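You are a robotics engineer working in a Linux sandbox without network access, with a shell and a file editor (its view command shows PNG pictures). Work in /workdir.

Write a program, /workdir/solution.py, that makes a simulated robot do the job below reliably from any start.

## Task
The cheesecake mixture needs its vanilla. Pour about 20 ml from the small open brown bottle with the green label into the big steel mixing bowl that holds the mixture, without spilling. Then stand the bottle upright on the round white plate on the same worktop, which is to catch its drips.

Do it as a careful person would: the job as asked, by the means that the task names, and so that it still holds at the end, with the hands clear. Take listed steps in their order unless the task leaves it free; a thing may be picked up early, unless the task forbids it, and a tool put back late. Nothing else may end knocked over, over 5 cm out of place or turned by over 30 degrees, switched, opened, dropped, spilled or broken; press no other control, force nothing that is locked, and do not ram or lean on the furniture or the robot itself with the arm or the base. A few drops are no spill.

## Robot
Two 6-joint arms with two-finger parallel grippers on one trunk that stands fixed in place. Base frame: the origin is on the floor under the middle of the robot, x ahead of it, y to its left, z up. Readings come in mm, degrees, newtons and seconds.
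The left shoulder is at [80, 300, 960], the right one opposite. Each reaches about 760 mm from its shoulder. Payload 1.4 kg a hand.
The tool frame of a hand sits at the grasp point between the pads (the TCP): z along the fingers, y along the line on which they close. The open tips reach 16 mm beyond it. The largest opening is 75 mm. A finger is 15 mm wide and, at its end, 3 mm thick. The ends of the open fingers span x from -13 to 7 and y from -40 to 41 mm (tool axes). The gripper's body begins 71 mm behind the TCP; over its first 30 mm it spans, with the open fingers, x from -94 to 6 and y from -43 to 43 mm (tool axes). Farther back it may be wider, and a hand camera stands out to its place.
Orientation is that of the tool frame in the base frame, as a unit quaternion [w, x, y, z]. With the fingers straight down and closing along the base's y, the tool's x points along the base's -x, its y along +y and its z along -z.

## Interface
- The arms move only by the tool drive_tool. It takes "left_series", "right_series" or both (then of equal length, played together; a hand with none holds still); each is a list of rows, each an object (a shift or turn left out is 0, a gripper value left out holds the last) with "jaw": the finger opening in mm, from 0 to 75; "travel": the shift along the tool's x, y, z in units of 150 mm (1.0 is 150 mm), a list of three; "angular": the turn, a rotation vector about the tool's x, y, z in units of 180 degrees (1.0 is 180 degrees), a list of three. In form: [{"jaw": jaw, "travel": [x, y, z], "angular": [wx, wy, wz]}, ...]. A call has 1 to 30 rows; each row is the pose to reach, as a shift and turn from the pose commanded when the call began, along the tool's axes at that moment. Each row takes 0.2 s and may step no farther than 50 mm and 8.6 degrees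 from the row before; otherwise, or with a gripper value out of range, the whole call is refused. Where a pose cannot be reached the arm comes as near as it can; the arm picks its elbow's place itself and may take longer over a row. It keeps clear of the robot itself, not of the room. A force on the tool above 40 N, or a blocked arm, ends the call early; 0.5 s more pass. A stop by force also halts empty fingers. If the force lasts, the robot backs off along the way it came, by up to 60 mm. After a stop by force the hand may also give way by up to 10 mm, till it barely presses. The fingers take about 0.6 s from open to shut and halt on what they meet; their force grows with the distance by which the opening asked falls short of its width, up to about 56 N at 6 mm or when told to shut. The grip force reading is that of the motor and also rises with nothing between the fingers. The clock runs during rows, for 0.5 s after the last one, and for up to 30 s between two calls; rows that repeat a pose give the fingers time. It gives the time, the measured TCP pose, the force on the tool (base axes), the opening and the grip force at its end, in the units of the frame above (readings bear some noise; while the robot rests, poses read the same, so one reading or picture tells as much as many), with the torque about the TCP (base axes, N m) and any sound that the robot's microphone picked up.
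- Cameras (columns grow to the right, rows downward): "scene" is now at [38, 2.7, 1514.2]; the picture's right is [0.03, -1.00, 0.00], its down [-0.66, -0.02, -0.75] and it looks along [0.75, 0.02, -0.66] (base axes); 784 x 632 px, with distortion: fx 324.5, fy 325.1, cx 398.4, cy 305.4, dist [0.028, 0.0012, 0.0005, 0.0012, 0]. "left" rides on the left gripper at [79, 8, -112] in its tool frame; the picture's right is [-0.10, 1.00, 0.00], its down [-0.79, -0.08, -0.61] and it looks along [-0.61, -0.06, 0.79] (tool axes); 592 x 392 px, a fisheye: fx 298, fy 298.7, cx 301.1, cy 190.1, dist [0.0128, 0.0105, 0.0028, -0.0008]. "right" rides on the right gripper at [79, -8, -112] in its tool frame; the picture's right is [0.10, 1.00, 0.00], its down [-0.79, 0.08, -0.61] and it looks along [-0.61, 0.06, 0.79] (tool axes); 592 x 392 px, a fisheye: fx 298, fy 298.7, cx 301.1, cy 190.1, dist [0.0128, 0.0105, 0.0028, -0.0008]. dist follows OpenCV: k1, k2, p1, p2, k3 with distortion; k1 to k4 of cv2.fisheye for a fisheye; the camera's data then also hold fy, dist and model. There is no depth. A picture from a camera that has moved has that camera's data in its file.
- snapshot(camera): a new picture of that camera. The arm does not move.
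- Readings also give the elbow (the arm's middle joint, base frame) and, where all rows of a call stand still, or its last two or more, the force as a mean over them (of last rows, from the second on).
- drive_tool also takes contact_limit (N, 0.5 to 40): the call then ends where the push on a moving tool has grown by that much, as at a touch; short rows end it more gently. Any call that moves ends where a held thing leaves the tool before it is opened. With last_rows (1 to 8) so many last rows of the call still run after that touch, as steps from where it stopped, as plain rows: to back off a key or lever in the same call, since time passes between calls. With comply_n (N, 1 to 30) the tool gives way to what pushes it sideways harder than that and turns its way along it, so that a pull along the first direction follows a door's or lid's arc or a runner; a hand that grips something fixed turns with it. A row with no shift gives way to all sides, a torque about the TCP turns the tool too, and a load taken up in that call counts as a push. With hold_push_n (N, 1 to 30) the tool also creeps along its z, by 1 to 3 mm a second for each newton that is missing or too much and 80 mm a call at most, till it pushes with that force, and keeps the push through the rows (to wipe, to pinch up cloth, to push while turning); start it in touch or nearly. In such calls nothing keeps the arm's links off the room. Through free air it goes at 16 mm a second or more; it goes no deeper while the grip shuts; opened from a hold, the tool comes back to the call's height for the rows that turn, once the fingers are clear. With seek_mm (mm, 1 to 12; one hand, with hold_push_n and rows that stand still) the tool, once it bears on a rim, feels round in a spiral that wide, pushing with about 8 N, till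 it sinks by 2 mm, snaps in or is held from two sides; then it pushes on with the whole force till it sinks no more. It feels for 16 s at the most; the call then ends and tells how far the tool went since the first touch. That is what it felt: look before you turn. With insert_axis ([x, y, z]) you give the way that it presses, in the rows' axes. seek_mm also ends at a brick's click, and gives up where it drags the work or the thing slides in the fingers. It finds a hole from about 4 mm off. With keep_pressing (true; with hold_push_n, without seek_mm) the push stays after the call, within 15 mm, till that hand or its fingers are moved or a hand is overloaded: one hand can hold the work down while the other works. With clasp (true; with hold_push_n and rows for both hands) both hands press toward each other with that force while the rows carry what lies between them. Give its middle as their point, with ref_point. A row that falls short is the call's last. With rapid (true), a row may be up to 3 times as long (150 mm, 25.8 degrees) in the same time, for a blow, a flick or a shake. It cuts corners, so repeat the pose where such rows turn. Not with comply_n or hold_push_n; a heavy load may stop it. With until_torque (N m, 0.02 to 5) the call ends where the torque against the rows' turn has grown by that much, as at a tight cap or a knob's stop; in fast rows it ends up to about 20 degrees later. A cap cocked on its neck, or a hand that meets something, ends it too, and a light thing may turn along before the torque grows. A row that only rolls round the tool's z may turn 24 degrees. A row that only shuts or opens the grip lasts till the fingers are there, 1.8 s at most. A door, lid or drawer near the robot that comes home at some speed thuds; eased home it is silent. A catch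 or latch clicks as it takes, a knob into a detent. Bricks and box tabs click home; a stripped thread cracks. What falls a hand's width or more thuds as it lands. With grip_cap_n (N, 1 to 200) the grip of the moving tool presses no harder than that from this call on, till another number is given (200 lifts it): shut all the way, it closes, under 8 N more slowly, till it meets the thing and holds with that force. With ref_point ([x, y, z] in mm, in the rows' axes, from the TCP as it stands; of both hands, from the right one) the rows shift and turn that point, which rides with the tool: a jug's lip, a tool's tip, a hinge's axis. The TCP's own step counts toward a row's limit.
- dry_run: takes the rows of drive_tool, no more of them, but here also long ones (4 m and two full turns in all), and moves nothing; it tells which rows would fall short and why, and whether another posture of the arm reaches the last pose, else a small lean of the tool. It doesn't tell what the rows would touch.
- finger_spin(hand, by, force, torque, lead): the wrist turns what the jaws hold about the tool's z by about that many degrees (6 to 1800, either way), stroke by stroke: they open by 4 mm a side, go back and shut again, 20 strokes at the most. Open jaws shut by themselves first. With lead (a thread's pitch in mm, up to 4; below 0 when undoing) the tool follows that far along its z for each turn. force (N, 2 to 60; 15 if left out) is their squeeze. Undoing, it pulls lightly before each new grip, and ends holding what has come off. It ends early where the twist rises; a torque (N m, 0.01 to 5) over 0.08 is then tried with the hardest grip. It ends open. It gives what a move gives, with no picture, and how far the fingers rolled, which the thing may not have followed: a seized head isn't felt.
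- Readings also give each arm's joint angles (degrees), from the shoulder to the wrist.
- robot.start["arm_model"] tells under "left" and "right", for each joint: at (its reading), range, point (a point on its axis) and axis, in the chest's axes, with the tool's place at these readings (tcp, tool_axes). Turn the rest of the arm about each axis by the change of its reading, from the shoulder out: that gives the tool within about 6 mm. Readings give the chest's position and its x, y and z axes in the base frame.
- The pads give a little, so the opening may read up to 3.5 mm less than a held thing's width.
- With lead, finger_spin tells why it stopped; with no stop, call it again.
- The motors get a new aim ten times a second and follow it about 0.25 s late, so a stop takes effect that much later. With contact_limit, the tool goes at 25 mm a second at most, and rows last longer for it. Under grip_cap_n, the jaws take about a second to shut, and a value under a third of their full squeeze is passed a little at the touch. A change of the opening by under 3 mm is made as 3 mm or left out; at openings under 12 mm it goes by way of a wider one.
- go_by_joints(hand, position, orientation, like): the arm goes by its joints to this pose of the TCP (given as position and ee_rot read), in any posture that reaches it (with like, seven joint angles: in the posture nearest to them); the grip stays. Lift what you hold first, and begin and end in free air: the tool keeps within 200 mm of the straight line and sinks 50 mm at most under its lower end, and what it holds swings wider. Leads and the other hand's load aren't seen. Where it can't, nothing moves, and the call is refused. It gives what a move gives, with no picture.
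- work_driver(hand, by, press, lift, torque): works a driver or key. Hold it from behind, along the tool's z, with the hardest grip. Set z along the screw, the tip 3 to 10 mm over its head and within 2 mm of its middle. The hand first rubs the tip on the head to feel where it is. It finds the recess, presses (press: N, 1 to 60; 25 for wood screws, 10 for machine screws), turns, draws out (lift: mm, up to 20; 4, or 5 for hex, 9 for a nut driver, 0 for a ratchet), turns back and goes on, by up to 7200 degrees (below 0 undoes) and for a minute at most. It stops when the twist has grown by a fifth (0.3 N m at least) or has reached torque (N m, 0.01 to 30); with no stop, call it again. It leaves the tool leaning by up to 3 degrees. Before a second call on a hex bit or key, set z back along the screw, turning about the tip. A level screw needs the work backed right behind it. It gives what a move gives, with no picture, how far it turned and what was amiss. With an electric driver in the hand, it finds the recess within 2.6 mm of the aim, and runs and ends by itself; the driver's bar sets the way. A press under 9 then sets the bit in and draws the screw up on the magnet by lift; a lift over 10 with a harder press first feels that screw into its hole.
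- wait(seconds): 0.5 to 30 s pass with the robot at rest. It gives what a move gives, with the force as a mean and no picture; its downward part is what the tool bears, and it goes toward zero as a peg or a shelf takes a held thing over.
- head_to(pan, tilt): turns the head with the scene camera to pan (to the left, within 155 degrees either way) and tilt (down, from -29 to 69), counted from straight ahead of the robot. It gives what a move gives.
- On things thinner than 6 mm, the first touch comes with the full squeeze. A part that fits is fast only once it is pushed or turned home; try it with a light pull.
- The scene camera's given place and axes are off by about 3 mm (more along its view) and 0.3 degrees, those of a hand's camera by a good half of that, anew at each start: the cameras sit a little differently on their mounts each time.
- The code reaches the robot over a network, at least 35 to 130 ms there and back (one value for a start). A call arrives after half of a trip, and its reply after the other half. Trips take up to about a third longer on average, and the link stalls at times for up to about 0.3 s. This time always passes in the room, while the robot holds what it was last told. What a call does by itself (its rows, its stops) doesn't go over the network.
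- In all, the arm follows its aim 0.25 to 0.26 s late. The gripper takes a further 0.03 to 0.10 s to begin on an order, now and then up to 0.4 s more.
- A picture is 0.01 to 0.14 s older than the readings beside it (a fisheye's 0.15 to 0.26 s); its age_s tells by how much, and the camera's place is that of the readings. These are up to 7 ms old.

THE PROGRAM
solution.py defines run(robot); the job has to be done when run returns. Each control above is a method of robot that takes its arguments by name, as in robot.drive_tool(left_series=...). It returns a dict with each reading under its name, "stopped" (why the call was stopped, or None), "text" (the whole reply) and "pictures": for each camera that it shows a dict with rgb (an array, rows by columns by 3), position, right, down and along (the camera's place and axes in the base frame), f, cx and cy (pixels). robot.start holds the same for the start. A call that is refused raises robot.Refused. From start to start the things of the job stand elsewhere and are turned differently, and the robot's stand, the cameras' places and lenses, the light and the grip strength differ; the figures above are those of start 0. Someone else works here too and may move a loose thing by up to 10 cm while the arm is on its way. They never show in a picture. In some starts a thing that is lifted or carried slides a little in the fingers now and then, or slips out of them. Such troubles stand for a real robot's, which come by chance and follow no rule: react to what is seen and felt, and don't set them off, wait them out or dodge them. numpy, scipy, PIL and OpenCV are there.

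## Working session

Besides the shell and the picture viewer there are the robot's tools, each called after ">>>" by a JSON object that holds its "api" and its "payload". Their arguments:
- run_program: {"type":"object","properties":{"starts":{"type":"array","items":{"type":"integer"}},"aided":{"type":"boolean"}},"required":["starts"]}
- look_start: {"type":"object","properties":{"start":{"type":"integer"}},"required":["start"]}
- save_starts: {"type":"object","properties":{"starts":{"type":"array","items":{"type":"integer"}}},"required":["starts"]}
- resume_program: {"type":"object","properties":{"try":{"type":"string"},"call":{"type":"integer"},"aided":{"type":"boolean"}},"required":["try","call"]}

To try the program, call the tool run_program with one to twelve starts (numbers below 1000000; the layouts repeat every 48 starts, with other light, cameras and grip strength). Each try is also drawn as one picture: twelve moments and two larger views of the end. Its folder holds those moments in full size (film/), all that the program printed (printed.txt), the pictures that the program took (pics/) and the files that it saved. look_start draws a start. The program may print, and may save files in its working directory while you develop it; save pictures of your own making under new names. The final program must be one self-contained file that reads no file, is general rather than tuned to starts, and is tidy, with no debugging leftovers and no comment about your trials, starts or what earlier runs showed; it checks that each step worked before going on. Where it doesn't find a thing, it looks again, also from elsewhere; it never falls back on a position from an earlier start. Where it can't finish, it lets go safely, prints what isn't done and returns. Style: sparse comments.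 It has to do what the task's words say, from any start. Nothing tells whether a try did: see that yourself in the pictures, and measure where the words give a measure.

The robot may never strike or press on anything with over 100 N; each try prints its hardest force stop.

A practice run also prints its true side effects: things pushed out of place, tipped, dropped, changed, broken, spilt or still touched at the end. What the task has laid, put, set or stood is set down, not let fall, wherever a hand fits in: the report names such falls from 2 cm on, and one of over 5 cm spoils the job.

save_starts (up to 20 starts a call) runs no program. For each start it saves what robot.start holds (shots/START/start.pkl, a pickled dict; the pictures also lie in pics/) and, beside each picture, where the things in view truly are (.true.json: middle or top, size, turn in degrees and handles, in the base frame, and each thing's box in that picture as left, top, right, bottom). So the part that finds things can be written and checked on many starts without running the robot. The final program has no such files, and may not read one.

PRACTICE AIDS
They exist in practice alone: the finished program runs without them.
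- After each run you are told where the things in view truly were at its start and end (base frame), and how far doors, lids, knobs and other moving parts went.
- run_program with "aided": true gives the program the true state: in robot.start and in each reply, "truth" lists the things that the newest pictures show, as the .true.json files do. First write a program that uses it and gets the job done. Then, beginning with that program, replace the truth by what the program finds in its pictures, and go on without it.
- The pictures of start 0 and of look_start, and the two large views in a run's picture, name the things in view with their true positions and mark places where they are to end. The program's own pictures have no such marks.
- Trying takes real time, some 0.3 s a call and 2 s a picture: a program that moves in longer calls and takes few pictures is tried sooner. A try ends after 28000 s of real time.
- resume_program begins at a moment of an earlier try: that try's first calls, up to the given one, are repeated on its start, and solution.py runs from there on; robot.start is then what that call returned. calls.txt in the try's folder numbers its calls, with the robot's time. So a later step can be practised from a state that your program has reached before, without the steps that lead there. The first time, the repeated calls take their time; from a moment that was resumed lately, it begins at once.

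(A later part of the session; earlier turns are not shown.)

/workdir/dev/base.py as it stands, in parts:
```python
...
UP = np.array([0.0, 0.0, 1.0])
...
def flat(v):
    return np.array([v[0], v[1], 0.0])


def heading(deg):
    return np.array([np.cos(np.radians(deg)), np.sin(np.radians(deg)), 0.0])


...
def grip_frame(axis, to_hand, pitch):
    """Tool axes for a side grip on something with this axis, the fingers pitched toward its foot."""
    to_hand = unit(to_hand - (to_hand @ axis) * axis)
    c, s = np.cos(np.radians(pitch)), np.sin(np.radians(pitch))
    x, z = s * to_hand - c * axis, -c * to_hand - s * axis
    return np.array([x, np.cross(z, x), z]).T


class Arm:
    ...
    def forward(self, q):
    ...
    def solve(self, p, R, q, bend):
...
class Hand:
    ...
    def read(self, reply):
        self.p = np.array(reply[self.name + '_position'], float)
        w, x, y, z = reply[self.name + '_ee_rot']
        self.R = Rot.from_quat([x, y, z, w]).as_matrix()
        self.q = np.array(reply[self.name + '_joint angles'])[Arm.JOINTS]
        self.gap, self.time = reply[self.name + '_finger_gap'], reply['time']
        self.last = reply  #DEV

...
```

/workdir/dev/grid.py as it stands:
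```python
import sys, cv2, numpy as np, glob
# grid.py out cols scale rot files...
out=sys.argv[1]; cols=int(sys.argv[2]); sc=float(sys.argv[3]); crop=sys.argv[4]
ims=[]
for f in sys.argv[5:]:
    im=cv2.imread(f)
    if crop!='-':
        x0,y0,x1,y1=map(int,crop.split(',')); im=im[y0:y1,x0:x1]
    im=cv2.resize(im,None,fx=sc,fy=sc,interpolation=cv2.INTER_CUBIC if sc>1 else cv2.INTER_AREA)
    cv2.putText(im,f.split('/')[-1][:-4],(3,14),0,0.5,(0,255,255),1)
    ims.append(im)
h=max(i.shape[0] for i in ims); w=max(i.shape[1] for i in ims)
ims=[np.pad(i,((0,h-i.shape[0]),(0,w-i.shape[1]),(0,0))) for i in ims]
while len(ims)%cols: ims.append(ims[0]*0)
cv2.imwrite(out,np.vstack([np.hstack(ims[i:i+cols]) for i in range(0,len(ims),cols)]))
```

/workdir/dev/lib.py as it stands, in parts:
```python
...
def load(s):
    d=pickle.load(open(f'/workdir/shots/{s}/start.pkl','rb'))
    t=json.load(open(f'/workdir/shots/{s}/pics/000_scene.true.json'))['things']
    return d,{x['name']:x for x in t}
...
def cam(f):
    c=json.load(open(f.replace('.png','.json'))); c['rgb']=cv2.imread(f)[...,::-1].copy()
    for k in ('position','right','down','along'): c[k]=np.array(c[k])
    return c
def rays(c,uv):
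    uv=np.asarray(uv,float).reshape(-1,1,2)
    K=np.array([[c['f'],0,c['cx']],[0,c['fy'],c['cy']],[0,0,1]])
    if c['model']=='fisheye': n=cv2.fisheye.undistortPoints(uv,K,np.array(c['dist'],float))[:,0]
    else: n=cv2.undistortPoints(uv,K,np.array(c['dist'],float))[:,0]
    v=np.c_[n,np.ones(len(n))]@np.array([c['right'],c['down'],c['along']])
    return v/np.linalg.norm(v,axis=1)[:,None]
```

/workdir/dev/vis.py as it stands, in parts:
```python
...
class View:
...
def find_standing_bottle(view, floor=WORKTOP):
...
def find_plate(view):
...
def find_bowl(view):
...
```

View /workdir/runs/008_start8/pics/081_right.png

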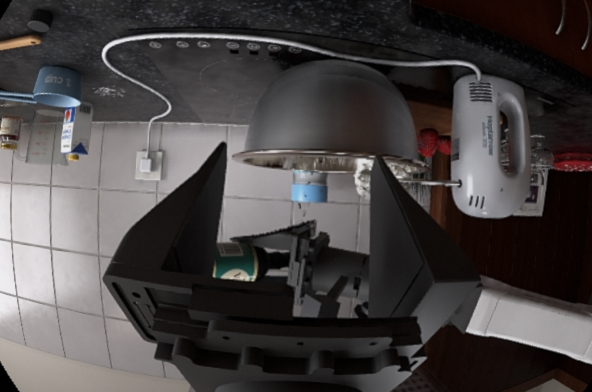

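View /workdir/runs/008_start8/pics/082_left.png

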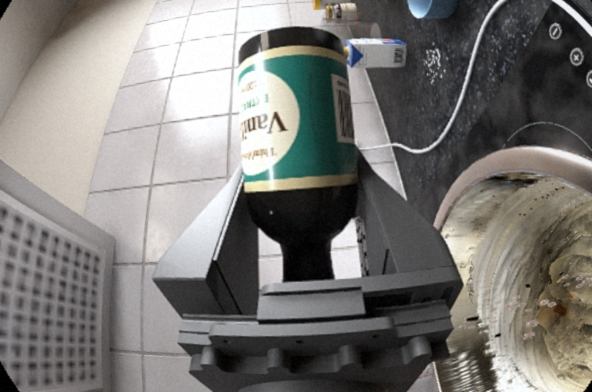

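```bash
cd /workdir && P=runs/008_start8/pics; python3 dev/grid.py /tmp/a.png 8 3 280,160,340,245 $(ls $P/*_right.png | sed -n '8,47p'); python3 dev/grid.py /tmp/b.png 4 2 420,220,592,392 $(ls $P/*_left.png | tail -8)
```

```text
(no output)
```

View /tmp/a.png

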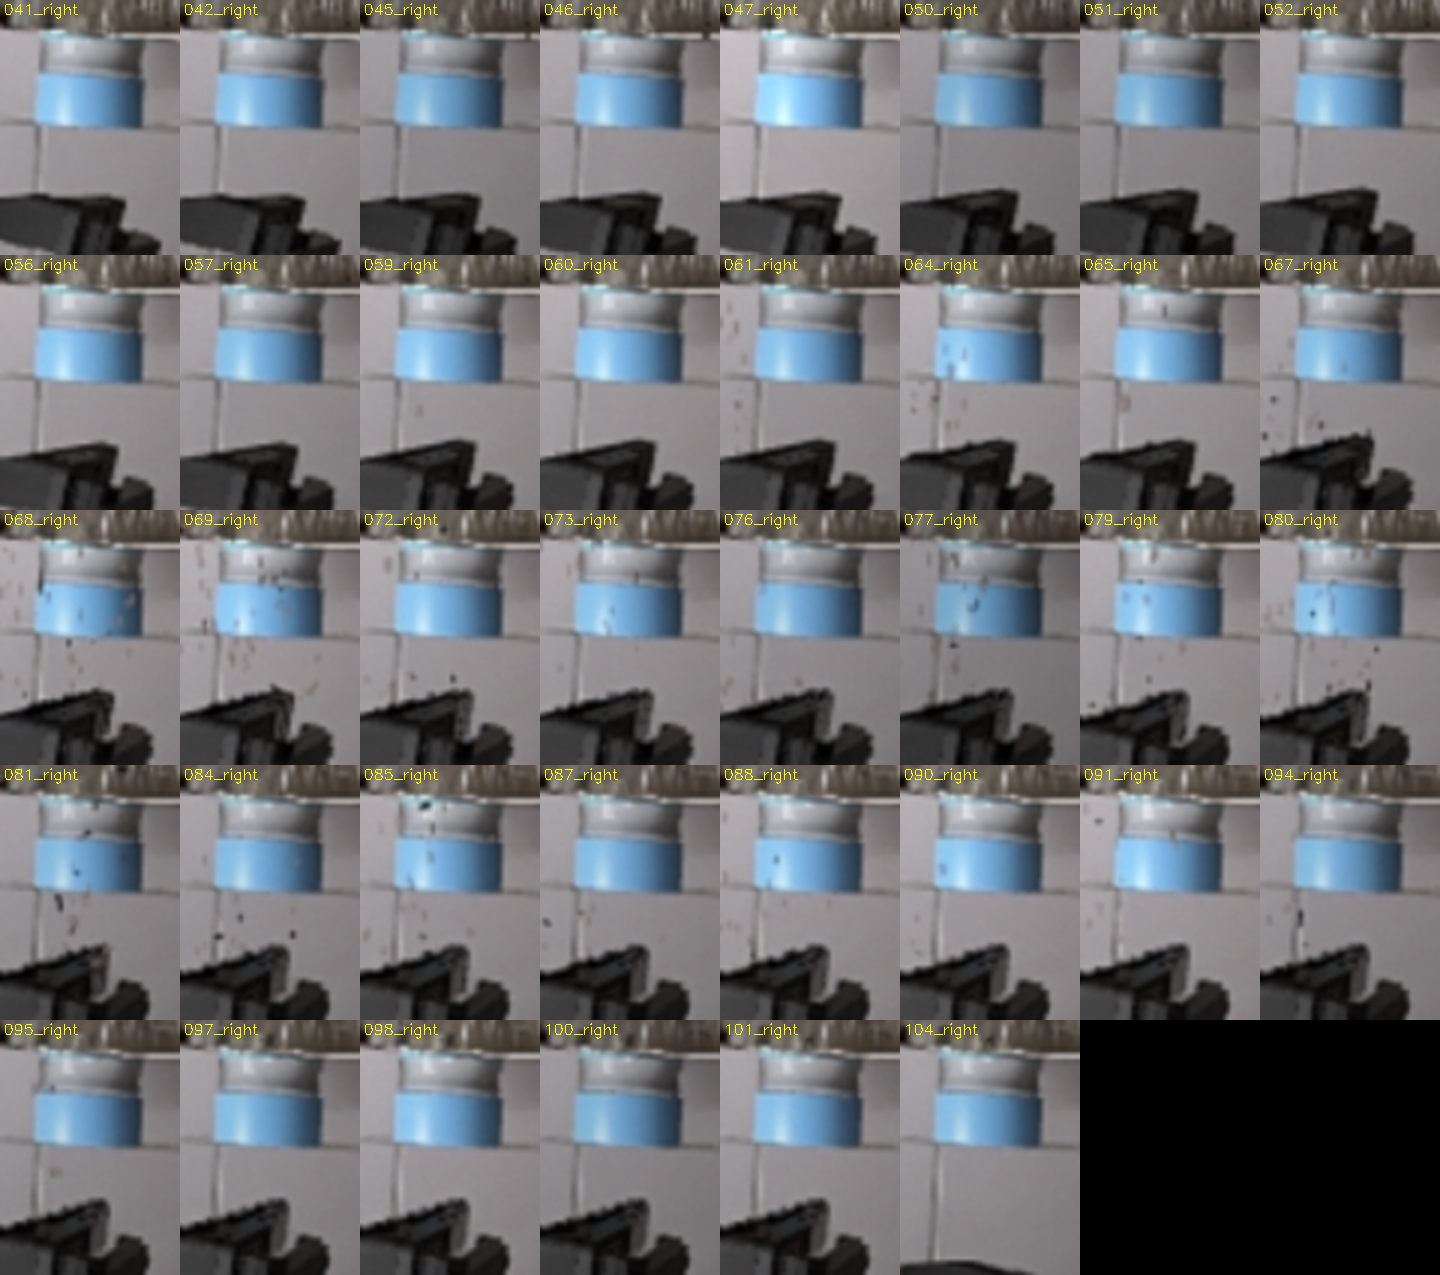

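View /tmp/b.png

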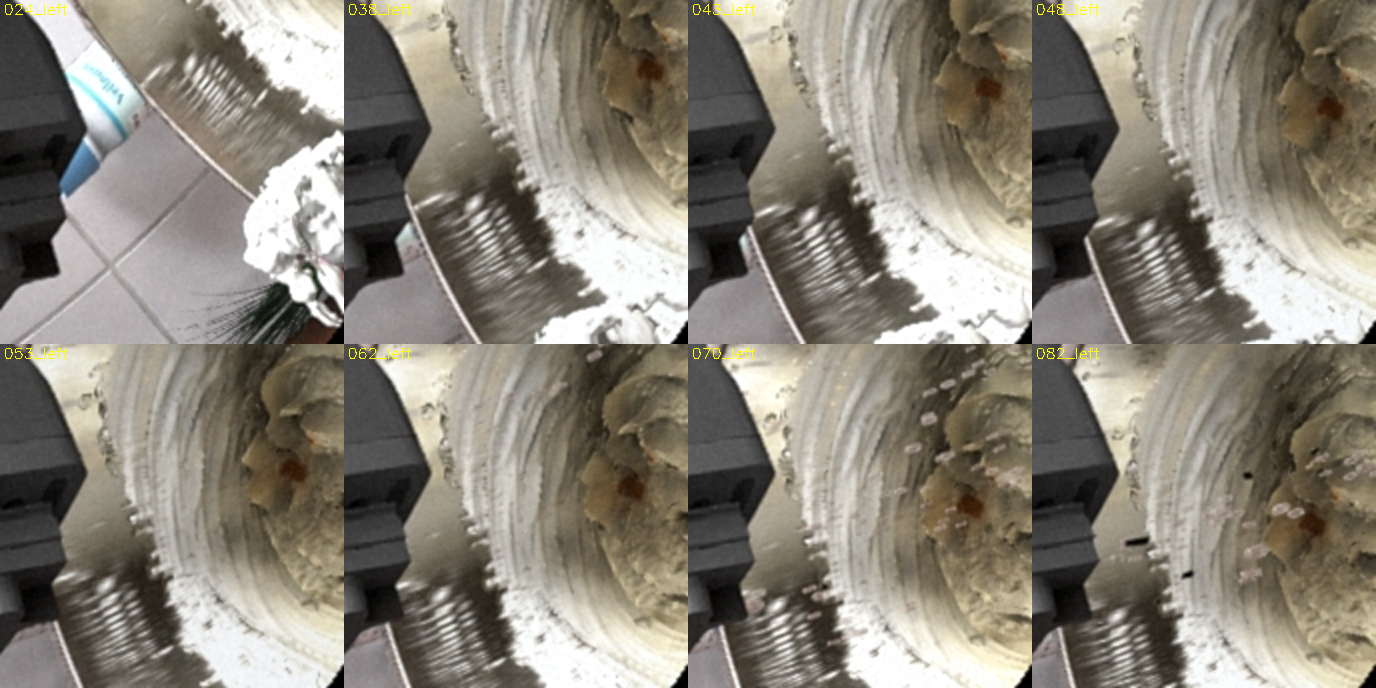

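```bash
cd /workdir && ls runs/008_start8/film; python3 - <<'E'
import sys; sys.path.insert(0,'dev')
from lib import *
d,t=load(0)
for h in ('left','right'):
    m=d['arm_model'][h]
    print(h); 
    for k in m: print(' ',k,np.round(m[k],2).tolist())
E
python3 dev/grid.py /tmp/a.png 2 4 190,195,380,330 runs/008_start8/pics/036_right.png runs/008_start8/pics/100_right.png;  python3 dev/grid.py /tmp/b.png 1 2.2 - runs/008_start8/pics/004_left.png
```

```text
00_0s.png
01_5s.png
02_17s.png
03_22s.png
04_23s.png
05_25s.png
06_37s.png
07_43s.png
08_50s.png
09_56s.png
10_84s.png
11_84s.png
left
  at [0.42, 7.84, 0.0, 118.24, 53.47, 89.69, -0.23]
  range [[-148.0, 173.0], [-88.0, 118.0], [0.0, 0.0], [2.0, 175.0], [-88.0, 88.0], [2.0, 178.0], [-118.0, 118.0]]
  point [[60.0, 300.0, -40.9], [80.0, 299.8, 0.0], [80.0, 299.8, 0.0], [116.0, 299.6, 261.5], [349.4, 297.8, 165.7], [389.4, 297.6, 92.0], [350.2, 297.7, 56.4]]
  axis [[0.0, 0.0, -1.0], [0.01, 1.0, 0.0], [0.0, 0.0, 0.0], [0.01, 1.0, 0.0], [0.01, 1.0, 0.0], [1.0, -0.01, 0.01], [-0.01, 0.01, 1.0]]Traceback (most recent call last):
  File "<stdin>", line 7, in <module>
    return _wrapfunc(a, 'round', decimals=decimals, out=out)
    return _wrapit(obj, method, *args, **kwds)
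    result = getattr(arr, method)(*args, **kwds)
numpy._core._exceptions._UFuncOutputCastingError: Cannot cast ufunc 'multiply' output from dtype('float64') to dtype('bool') with casting rule 'same_kind'
```

View /tmp/a.png

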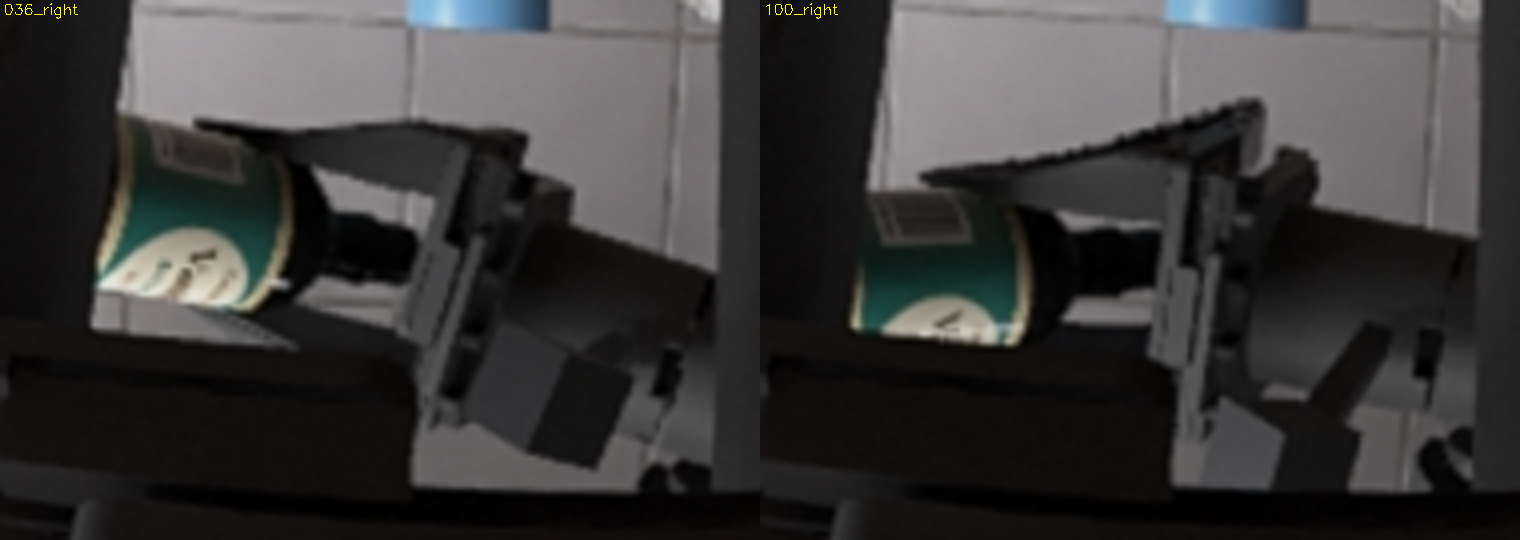

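View /tmp/b.png

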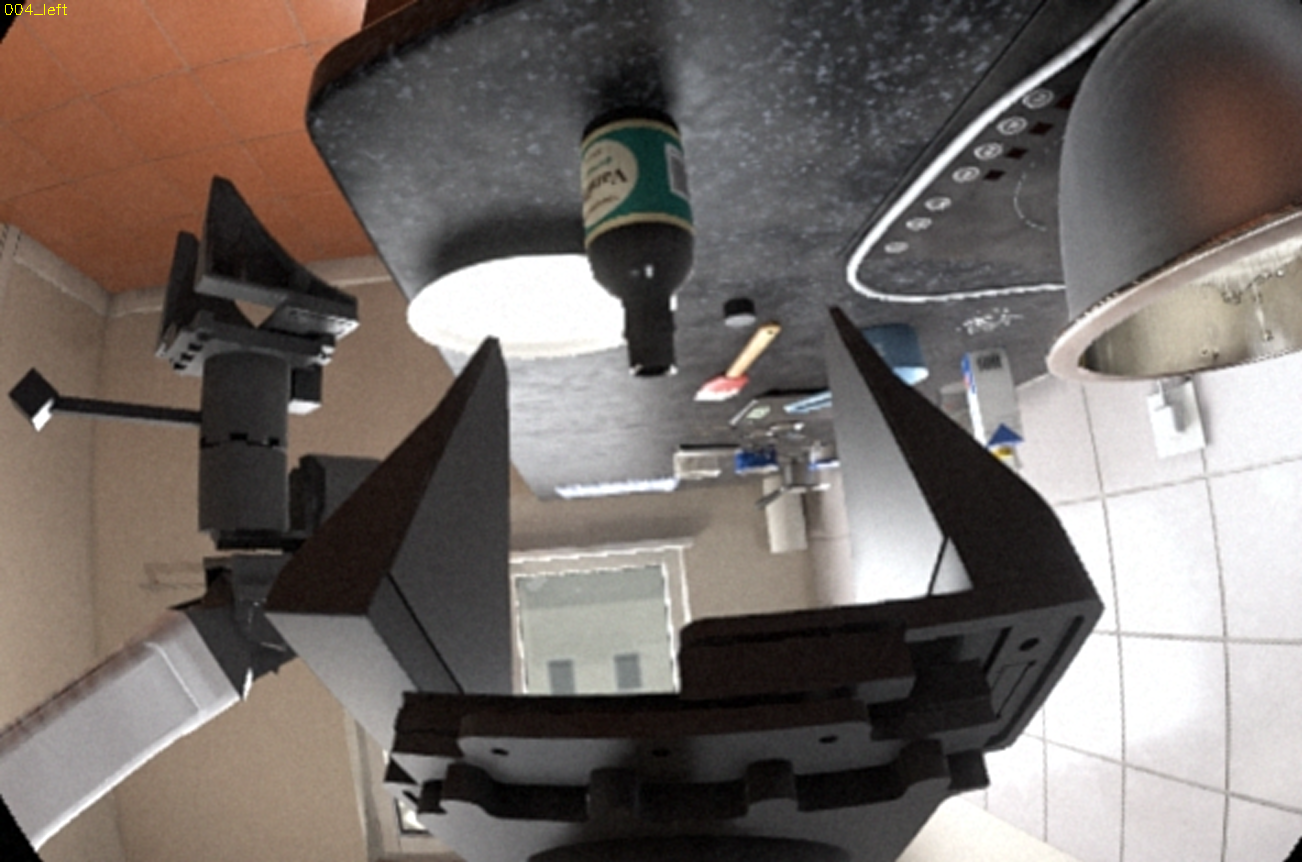

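```bash
cd /workdir && python3 - <<'E'
import sys; sys.path.insert(0,'dev')
from lib import *
c=cam('runs/008_start8/pics/004_left.png')
c['position']=np.array([79,8,-112.]);c['right']=np.array([-0.10,1.0,0]);c['down']=np.array([-0.79,-0.08,-0.61]);c['along']=np.array([-0.61,-0.06,0.79])
for y,pts in ((-37.5,[(490,340),(500,345),(508,372),(510,450),(511,560),(511,690),(388,575),(365,615),(465,692),(420,692)]),(37.5,[(836,308),(829,312),(836,400),(845,520),(852,604),(945,540),(972,588),(930,595)])):
  for p in pts:
    r=rays(c,np.array(p)/2.2)[0]; t=(y-8)/r[1]; print(p,(c['position']+t*r).round(0))
E
python3 dev/grid.py /tmp/b.png 1 7 0,70,190,260 runs/008_start8/pics/004_left.png
```

```text
(490, 340) [ 10. -38.  11.]
(500, 345) [  5. -38.  16.]
(508, 372) [ -3. -37.  17.]
(510, 450) [-16. -38.   3.]
(511, 560) [-31. -38. -18.]
(511, 690) [-45. -38. -44.]
(388, 575) [ 13. -38. -58.]
(365, 615) [ 15. -38. -66.]
(465, 692) [-21. -38. -57.]
(420, 692) [ -5. -38. -67.]
(836, 308) [14. 38.  4.]
(829, 312) [10. 38. 10.]
(836, 400) [-6. 38. -0.]
(845, 520) [-26.  38. -17.]
(852, 604) [-38.  38. -31.]
(945, 540) [ 17.  38. -61.]
(972, 588) [ 19.  38. -71.]
(930, 595) [  6.  38. -62.]
```

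View /workdir/runs/008_start8/film/07_43s.png

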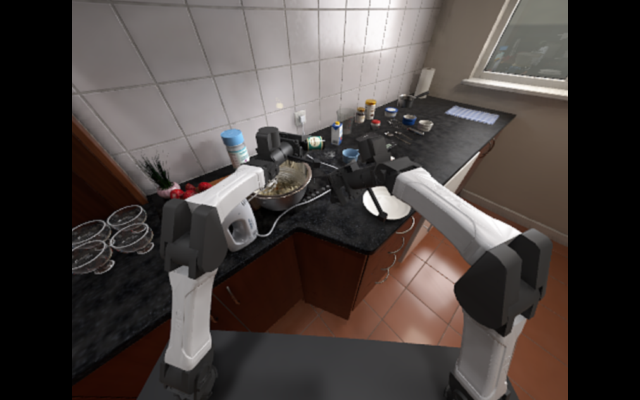

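View /tmp/b.png

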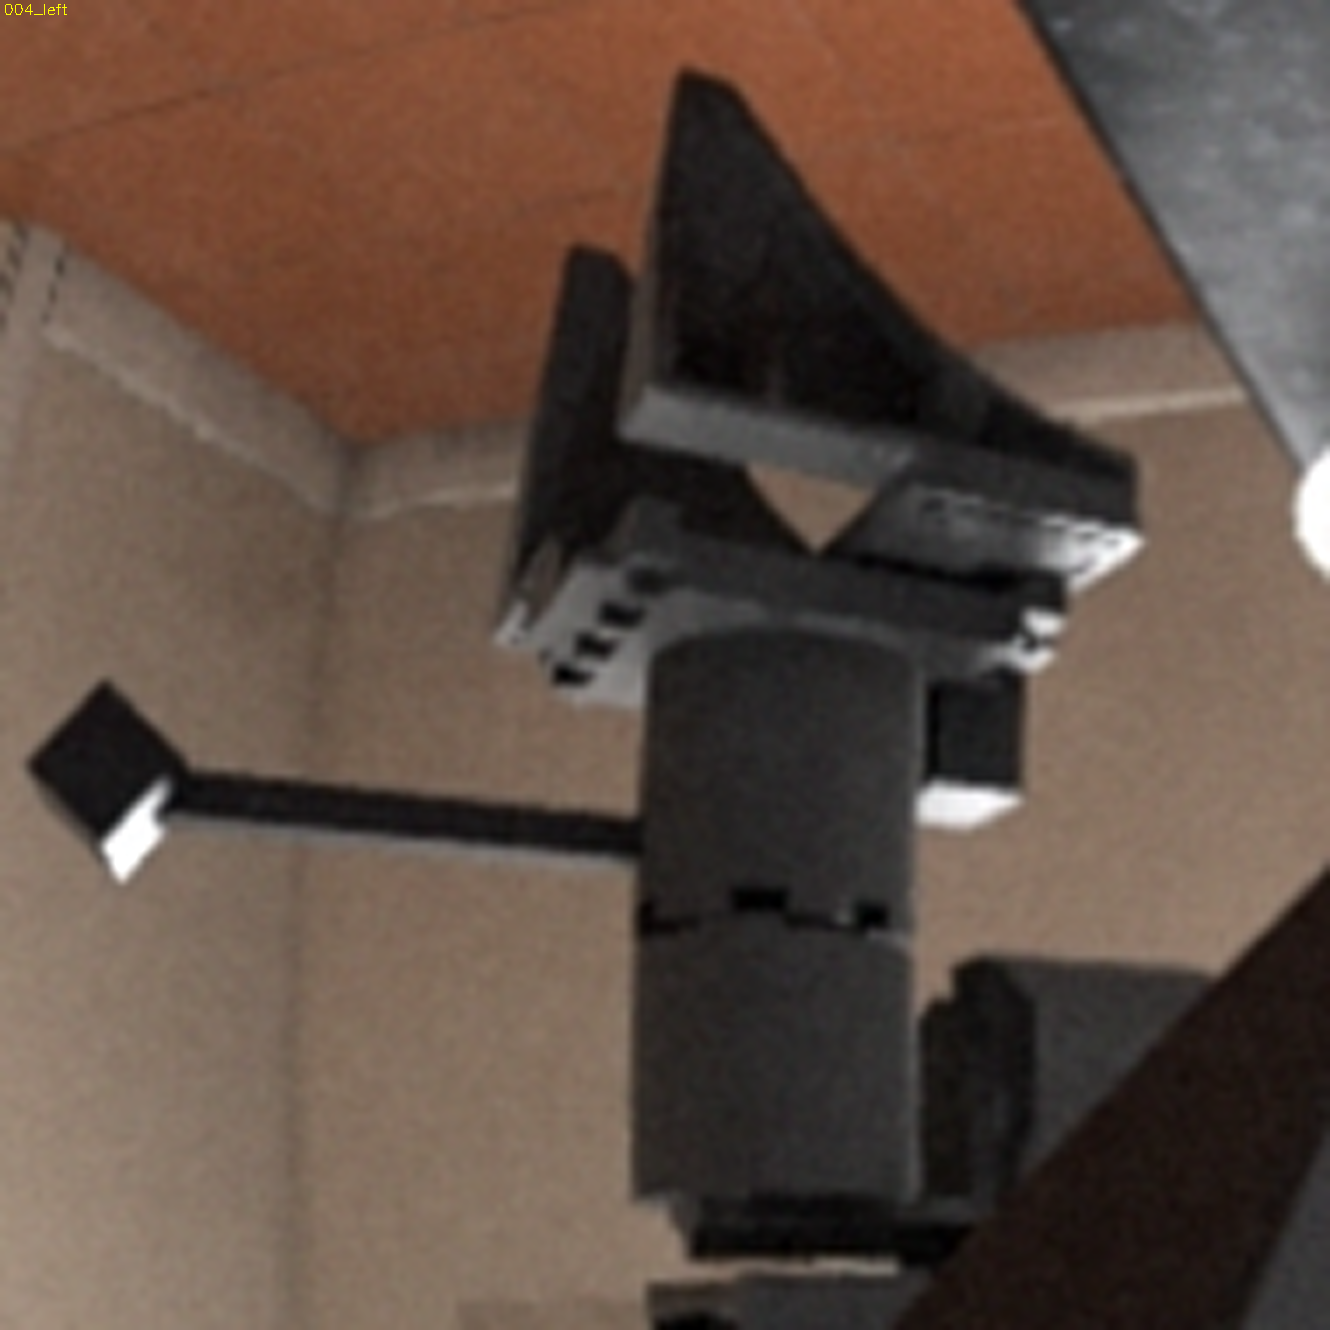

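```bash
cd /workdir
python3 - <<'E'
import sys; sys.path.insert(0,'dev')
from lib import *
import json
seen=set()
for s in range(48):
    t=json.load(open(f'/workdir/shots/{s}/pics/000_scene.true.json'))['things']
    b=[x for x in t if 'bowl' in x['name']][0]; c=np.array(b['centre'])
    if tuple(c) in seen: continue
    seen.add(tuple(c)); print(s,c,b['size'])
    if len(seen)<3:
      for x in t:
        if any(k in x['name'] for k in ('beater','mixer')): print('  ',x['name'],(np.array(x['centre'])-[c[0],c[1],0]),{k:v for k,v in x.items() if k not in('name','centre','box')})
    else: print([ (np.array(x['centre'])-c)[:2].tolist() for x in t if 'mixer' in x['name']])
E
python3 dev/grid.py /tmp/b.png 1 5 165,185,365,355 start0/pics/../../shots/0/pics/000_scene.png
```

```text
0 [720. 302. 973.] [285.0, 285.0, 139.0]
   mixer speed switch [-282.  123. 1014.] {'handles': [[435.0, 427.0, 1014.0]], 'moves': 'slides', 'axis': [0.0, 0.0, 1.0], 'now': -0.0, 'shut_open': [0.0, 21.0]}
   hand mixer [-222.   95. 1002.] {'size': [126.0, 88.0, 199.0], 'yaw': -26.0, 'tilt': 0, 'foot_top_z': [903.0, 1102.0], 'handles': [[456.0, 417.0, 988.0]]}
   beater eject button [-276.  121. 1062.] {'handles': [[438.0, 425.0, 1064.0]], 'moves': 'slides', 'axis': [0.88, -0.42, -0.24], 'now': -0.0, 'shut_open': [0.0, 5.0]}
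   beater [-121.   27. 1057.] {'size': [50.0, 50.0, 166.0], 'yaw': 64.0, 'tilt': 90, 'foot_top_z': [1023.0, 1091.0]}
   beater [-106.   59. 1057.] {'size': [50.0, 50.0, 166.0], 'yaw': 64.0, 'tilt': 90, 'foot_top_z': [1025.0, 1089.0]}
1 [685. 266. 973.] [285.0, 285.0, 139.0]
   hand mixer [-222.   95. 1002.] {'size': [126.0, 88.0, 199.0], 'yaw': -26.0, 'tilt': 0, 'foot_top_z': [903.0, 1102.0], 'handles': [[420.0, 382.0, 988.0]]}
   beater [-122.   28. 1057.] {'size': [50.0, 50.0, 166.0], 'yaw': 64.0, 'tilt': 90, 'foot_top_z': [1023.0, 1091.0]}
   beater [-106.   60. 1057.] {'size': [50.0, 50.0, 166.0], 'yaw': 64.0, 'tilt': 90, 'foot_top_z': [1025.0, 1089.0]}
3 [649. 231. 973.] [285.0, 285.0, 139.0]
[[-281.0, 124.0], [-221.0, 95.0]]
6 [649. 302. 973.] [285.0, 285.0, 139.0]
[[-281.0, 123.0], [-221.0, 95.0]]
```

View /tmp/b.png

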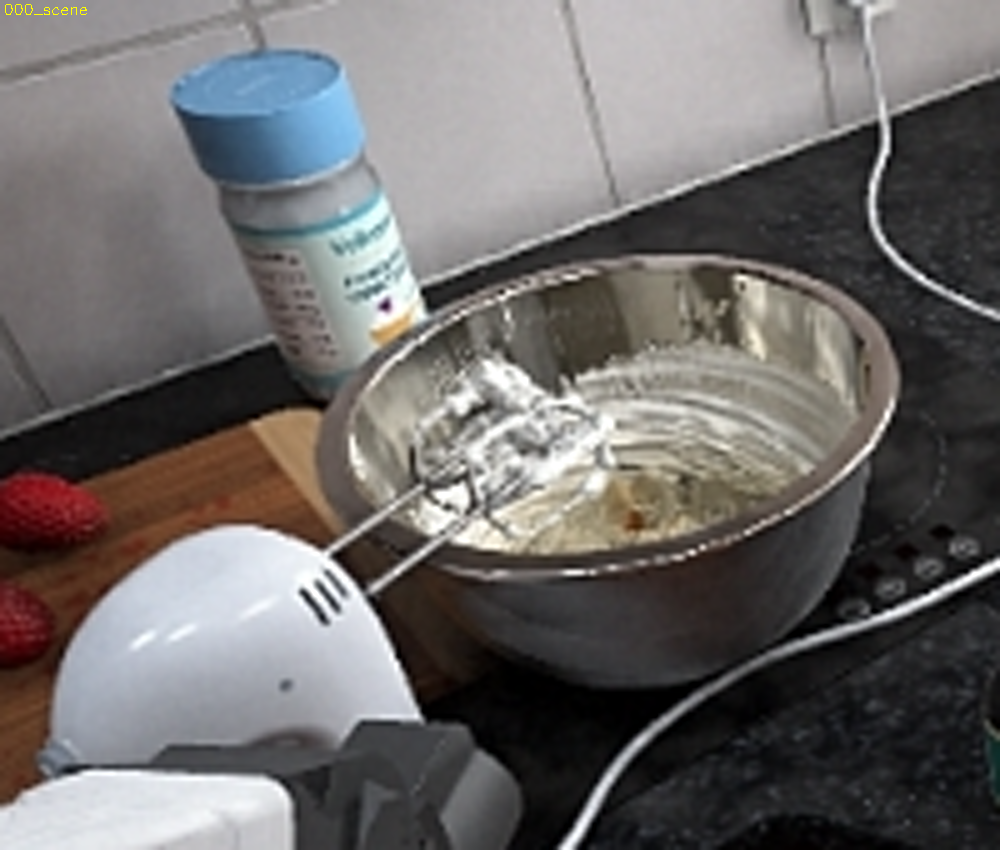

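```bash
cd /workdir && cat > dev/geo.py <<'E'
import sys, itertools, pickle
exec(open('/workdir/dev/base.py').read())
S=pickle.load(open('/workdir/shots/0/start.pkl','rb'))
AL,AR=Arm(S,'left'),Arm(S,'right')
def gripper_pts():
    P=[]
    for x,z,t in [(-13,16,3),(7,16,3),(-19,-2,8),(-33,-18,15),(-51,-35,22),(-68,-43,26),(-94,-51,30),(-94,-68,32),(-45,-68,32),(12,-68,32),(10,-30,20)]:
        for s in (-1,1): P.append((x,s*(24.3+t),z,0))
    for x in (-94,-44,6):
        for y in (-43,0,43):
            for z in (-71,-101): P.append((x,y,z,0))
    for z in range(-100,-201,-20): P.append((-43,0,z,30))
    P.append((86,8,-121,17)); P.append((30,4,-121,6))
    return np.array(P,float)
GP=gripper_pts()
def body(arm,q,held=None):
    p,R,pts,ax=arm.forward(q)
    W=[np.c_[p+GP[:,:3]@R.T,GP[:,3]]]
    for a,b,r in [(pts[2],pts[3],36),(pts[3],pts[4],34)]:
        W.append(np.c_[np.linspace(a,b,6),np.full(6,r)])
    if held is not None:
        for h,r in [(10,26),(35,25),(60,25),(100,12),(118,12)]: W.append([np.r_[p+R@(held[0]+h*held[1]),r]])
    return np.vstack(W)
def seg(P,a,b):
    a,b=np.array(a,float),np.array(b,float); t=np.clip((P-a)@(b-a)/((b-a)@(b-a)),0,1); return np.linalg.norm(P-a-t[:,None]*(b-a),axis=1)
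def clear(W,bowl):
    P=W[:,:3]-[bowl[0],bowl[1],0]; r=W[:,3]
    rim=np.hypot(np.hypot(P[:,0],P[:,1])-136,P[:,2]-1036)-7
    be=np.minimum(seg(P,(-120,27,1057),(-68,2,1057)),seg(P,(-105,59,1057),(-53,34,1057)))-30
    mx=seg(P,(-245,106,1058),(-205,87,1058))-45
    return (rim-r).min(),(be-r).min(),(mx-r).min()
def pour(bowl,tilt,B,dx,dy,z,el,pitch=21,h=64,d=7):
    toward,t=heading(B),np.radians(tilt)
    axis,top=UP*np.cos(t)+toward*np.sin(t),UP*np.sin(t)-toward*np.cos(t)
    th=heading(B+90)*np.cos(np.radians(el))+top*np.sin(np.radians(el))
    R=grip_frame(axis,th,pitch); held=(R.T@(-h*axis-d*th),R.T@axis)
    p=np.r_[bowl[0]+dx,bowl[1]+dy,0]-R@(held[0]+124*held[1]); p[2]=z
    return p,R,held
if __name__=='__main__':
  bowl=(720,302); out=[]
  for B,dx,dy,z,el in itertools.product([90,105,120,135],[-45,-30,-15,0],[-85,-70,-55],[1120,1135,1150],[0,8]):
    if np.hypot(dx,dy)>88: continue
    q=np.array([12,36,56,14,83,74.]);res=[]
    for tilt in (70,90):
        p,R,held=pour(bowl,tilt,B,dx,dy,z,el)
        q=AL.solve(p,R,q,3)
        if q is None: break
        res.append((q[2],*clear(body(AL,q,held),bowl),q[5]))
    else:
        res=np.array(res); m=res.min(0); out.append((B,dx,dy,z,el,round(np.hypot(dx,dy)),*m[:4].round(),res[:,4].max().round(),round(516-516*np.cos(np.radians(m[0]/2)))))
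  out.sort(key=lambda o:-min(o[6+1],o[6+2],o[6+3],o[-1]))
  print('B dx dy z el r elbow rim beat mixer j7 reach')
  for o in out[:30]: print(*o)
E
python3 dev/geo.py
```

```text
B dx dy z el r elbow rim beat mixer j7 reach
120 0 -85 1150 0 85 47.0 53.0 41.0 132.0 90.0 43
135 -45 -70 1135 8 83 49.0 41.0 41.0 131.0 99.0 47
135 -45 -70 1150 0 83 60.0 50.0 41.0 132.0 90.0 68
120 -15 -85 1150 0 86 56.0 51.0 40.0 134.0 90.0 60
120 -45 -70 1150 8 83 60.0 57.0 37.0 118.0 96.0 69
120 -15 -85 1135 8 86 47.0 43.0 37.0 140.0 96.0 43
135 -45 -55 1150 8 71 46.0 57.0 37.0 124.0 99.0 41
135 -30 -70 1150 0 76 52.0 51.0 37.0 140.0 90.0 52
135 -45 -70 1150 8 83 43.0 56.0 48.0 137.0 99.0 36
135 -15 -85 1135 0 86 45.0 36.0 43.0 152.0 90.0 39
120 0 -85 1135 0 85 52.0 39.0 35.0 127.0 90.0 53
135 -15 -70 1150 0 72 42.0 53.0 37.0 146.0 90.0 35
135 -45 -70 1135 0 83 64.0 35.0 34.0 126.0 90.0 77
105 -15 -85 1150 8 86 51.0 59.0 33.0 121.0 93.0 51
105 0 -85 1150 8 85 41.0 62.0 34.0 119.0 93.0 33
120 -30 -70 1150 8 76 52.0 58.0 33.0 124.0 96.0 53
120 -15 -85 1135 0 86 60.0 37.0 33.0 128.0 90.0 70
105 0 -85 1150 0 85 56.0 56.0 32.0 104.0 90.0 60
120 -15 -85 1150 8 86 40.0 58.0 44.0 144.0 96.0 32
120 -15 -70 1150 8 72 43.0 60.0 32.0 132.0 96.0 36
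120 -45 -70 1150 0 83 71.0 51.0 30.0 115.0 90.0 96
120 0 -85 1120 8 85 42.0 30.0 35.0 131.0 96.0 35
135 -45 -55 1150 0 71 62.0 51.0 30.0 121.0 90.0 73
135 -30 -70 1135 0 76 56.0 36.0 30.0 134.0 90.0 61
90 0 -85 1150 8 85 43.0 63.0 29.0 94.0 91.0 36
105 -15 -85 1150 0 86 63.0 54.0 29.0 106.0 90.0 76
120 -45 -70 1135 8 83 64.0 43.0 29.0 113.0 96.0 79
120 0 -70 1150 0 70 50.0 53.0 29.0 122.0 90.0 47
135 -45 -55 1135 8 71 52.0 42.0 29.0 120.0 99.0 52
135 -30 -70 1135 8 76 38.0 43.0 37.0 139.0 99.0 29
```

```bash
cd /workdir && sed -i 's/516-516\*np.cos(np.radians(m\[0\]\/2))/516-516*np.cos(np.radians((m[0]-13.7)\/2))/' dev/geo.py && cat > /tmp/r.py <<'E'
__name__='x'
exec(open('/workdir/dev/geo.py').read())
import json
for arm,pitch,h,d,fl in ((AL,21,64,7,909),(AL,21,64,7,960),(AL,30,52,0,900),(AL,30,52,0,960),(AL,48,167,0,900)):
    row=[]
    for bend in (16,25,35,45):
        q=np.array([36,36,80,5,88,1.]); best=0
        for r in range(500,820,2):
            u=heading(-35); R=grip_frame(UP,-u,pitch); p=flat(arm.shoulder)+u*(r-d)+UP*(fl+h)
            q2=arm.solve(p,R,q,bend)
            if q2 is None: break
            q=q2;best=r
        row.append(best)
    print(pitch,h,fl,row)
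names=set();rows=[]
for s in range(48):
    t=json.load(open(f'/workdir/shots/{s}/pics/000_scene.true.json'))['things']; T={x['name']:np.array(x['centre'][:2]) for x in t}; names|=set(T)
    b,p,w=T['vanilla extract bottle'],T['side plate'],T['steel mixing bowl']
    rows.append((round(np.linalg.norm(p-[60,300])),s,round(np.linalg.norm(b-[60,-300])),round(np.linalg.norm(b-[60,300])),round(np.linalg.norm(p-[60,-300])),round(np.linalg.norm(b-p)),(b-w).astype(int).tolist(),(p-w).astype(int).tolist()))
print(names)
print('L-plate s R-bottle L-bottle R-plate b-p')
for r in sorted(rows): print(*r)
E
python3 /tmp/r.py
```

```text
21 64 909 [732, 730, 722, 712]
21 64 960 [714, 712, 704, 694]
30 52 900 [700, 696, 690, 680]
30 52 960 [678, 674, 668, 656]
48 167 900 [556, 554, 546, 532]
{'hob plus key', 'dessert glass', 'front right ring key', 'hob minus key', 'right pan cupboard door', 'hand mixer', 'vanilla extract bottle', 'back right ring key', 'front left ring key', 'strawberry', 'beater', 'side plate', 'top baking drawer', 'black bottle cap', 'steel mixing bowl', 'back left ring key', 'bamboo chopping board', 'beater eject button', 'mixer speed switch'}
L-plate s R-bottle L-bottle R-plate b-p
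626 20 619 480 564 198 [-141, -175] [-78, -363]
646 36 572 480 551 194 [-162, -222] [-78, -397]
661 19 655 555 574 191 [-142, -201] [-126, -391]
695 17 564 527 624 170 [-134, -268] [-6, -380]
700 41 578 558 525 200 [-107, -212] [-78, -410]
705 40 584 549 573 188 [-109, -269] [-39, -443]
707 13 581 546 577 190 [-149, -233] [-71, -406]
714 44 615 498 593 264 [-129, -194] [-20, -434]
717 6 602 518 581 243 [-121, -224] [-28, -449]
730 10 648 555 579 263 [-74, -208] [-26, -467]
735 28 575 557 574 209 [-145, -249] [-65, -442]
735 35 515 530 600 205 [-161, -315] [-8, -452]
743 24 583 517 578 265 [-131, -170] [-23, -412]
744 4 617 537 647 230 [-136, -189] [-6, -379]
744 34 584 577 647 171 [-128, -259] [-6, -379]
745 23 664 559 631 252 [-135, -195] [-52, -433]
749 22 550 582 602 173 [-146, -296] [-38, -431]
750 21 582 531 598 247 [-158, -219] [-41, -436]
755 32 582 556 598 226 [-106, -277] [-4, -479]
756 37 526 562 607 195 [-172, -299] [-32, -435]
759 27 664 598 656 206 [-108, -233] [-29, -423]
762 18 598 579 645 196 [-154, -284] [-36, -440]
763 3 643 679 559 188 [-1, -271] [-35, -456]
763 47 569 539 611 242 [-124, -274] [9, -476]
766 12 616 559 654 227 [-157, -247] [-28, -434]
769 25 460 571 575 199 [-177, -327] [-20, -449]
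774 5 464 561 571 213 [-179, -314] [-23, -459]
774 33 658 609 641 219 [-104, -250] [-35, -458]
782 45 509 583 620 199 [-172, -333] [-15, -456]
783 14 627 566 626 265 [-112, -206] [-10, -451]
784 29 558 544 637 247 [-163, -253] [-1, -440]
785 39 630 534 619 310 [-133, -173] [-15, -460]
786 8 537 599 582 199 [-109, -290] [-11, -463]
791 15 598 560 632 260 [-131, -229] [-3, -455]
791 16 529 583 640 208 [-159, -316] [4, -446]
793 9 584 630 615 182 [-99, -313] [-17, -475]
801 46 588 601 634 218 [-112, -279] [1, -465]
802 1 636 526 647 328 [-136, -160] [12, -453]
803 0 643 565 670 278 [-140, -223] [-4, -465]
807 11 539 508 637 306 [-160, -275] [41, -506]
814 7 602 572 624 282 [-121, -236] [-5, -493]
816 26 591 574 630 271 [-126, -250] [0, -490]
823 31 651 522 636 380 [-133, -140] [7, -493]
831 38 603 595 643 268 [-107, -258] [14, -497]
834 2 633 574 650 314 [-104, -206] [21, -494]
844 43 678 677 646 250 [-18, -265] [19, -512]
845 30 582 586 655 278 [-124, -270] [27, -503]
854 42 600 590 677 285 [-111, -256] [48, -492]
```

```bash
cd /workdir && cat > /tmp/r.py <<'E'
import sys,glob,time; sys.path.insert(0,'/workdir/dev')
from lib import cam
exec(open('/workdir/dev/base.py').read()+open('/workdir/dev/vis.py').read())
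for f in sorted(glob.glob('/workdir/runs/00[78]*/pics/*scene.png')):
    v=View(cam(f)); t=time.time()
    b=find_bowl(v); t1=time.time(); p=find_plate(v); t2=time.time(); o=find_standing_bottle(v)
    print(f[14:],b[0].round(),round(b[1],2),p[0].round(),round(p[1],2),o[0] is not None and o[0].round(),round(o[1],2),round(t1-t,1),round(t2-t1,1))
E
python3 /tmp/r.py; python3 dev/grid.py /tmp/a.png 2 2 170,150,560,420 runs/008_start8/pics/025_scene.png runs/008_start8/pics/027_scene.png $(ls runs/008_start0/pics/*scene.png | tail -2)
```

```text
007_start8/pics/000_scene.png [649. 230.] 0.94 [ 640. -233.] 0.72 [542. -61. 900.] 0.68 0.5 0.2
007_start8/pics/023_scene.png [594. 298.] 0.55 [ 638. -234.] 0.52 [485. -43. 900.] 0.67 0.5 0.2
008_start0/pics/000_scene.png [728. 311.] 0.83 [ 724. -161.] 0.65 [585.  84. 900.] 0.78 0.5 0.2
008_start0/pics/022_scene.png [ 519. -136.] 0.47 [ 724. -161.] 0.65 False 0.0 0.5 0.2
008_start0/pics/025_scene.png [652. 293.] 0.5 [ 724. -161.] 0.65 False 0.0 0.5 0.2
008_start8/pics/000_scene.png [649. 230.] 0.94 [ 640. -233.] 0.72 [542. -61. 900.] 0.68 0.5 0.2
008_start8/pics/025_scene.png [648. 229.] 0.57 [ 640. -233.] 0.72 False 0.0 0.5 0.2
008_start8/pics/027_scene.png [590. 159.] 0.58 [ 640. -233.] 0.73 False 0.0 0.5 0.2
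```

View /tmp/a.png

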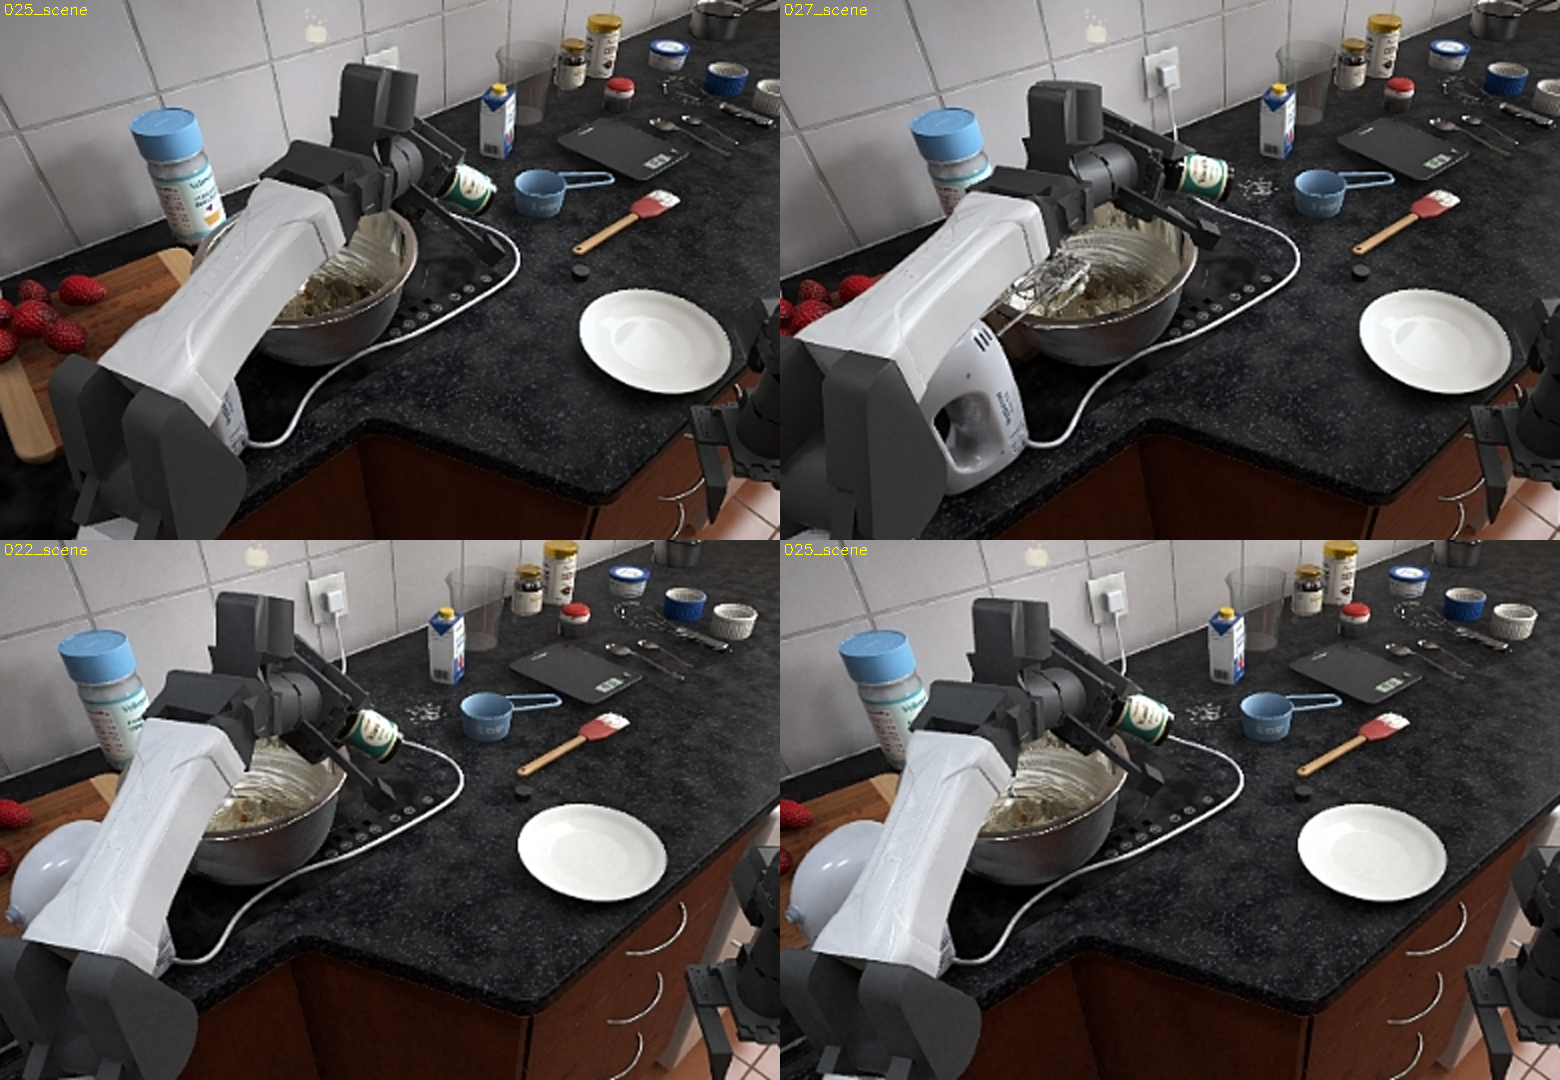

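```bash
cd /workdir && P=runs/008_start8/pics; python3 dev/grid.py /tmp/a.png 2 1.2 - $P/020_left.png $P/024_left.png $P/038_left.png $(ls runs/008_start0/pics/*left.png | tail -9 | head -1)
```

```text
(no output)
```

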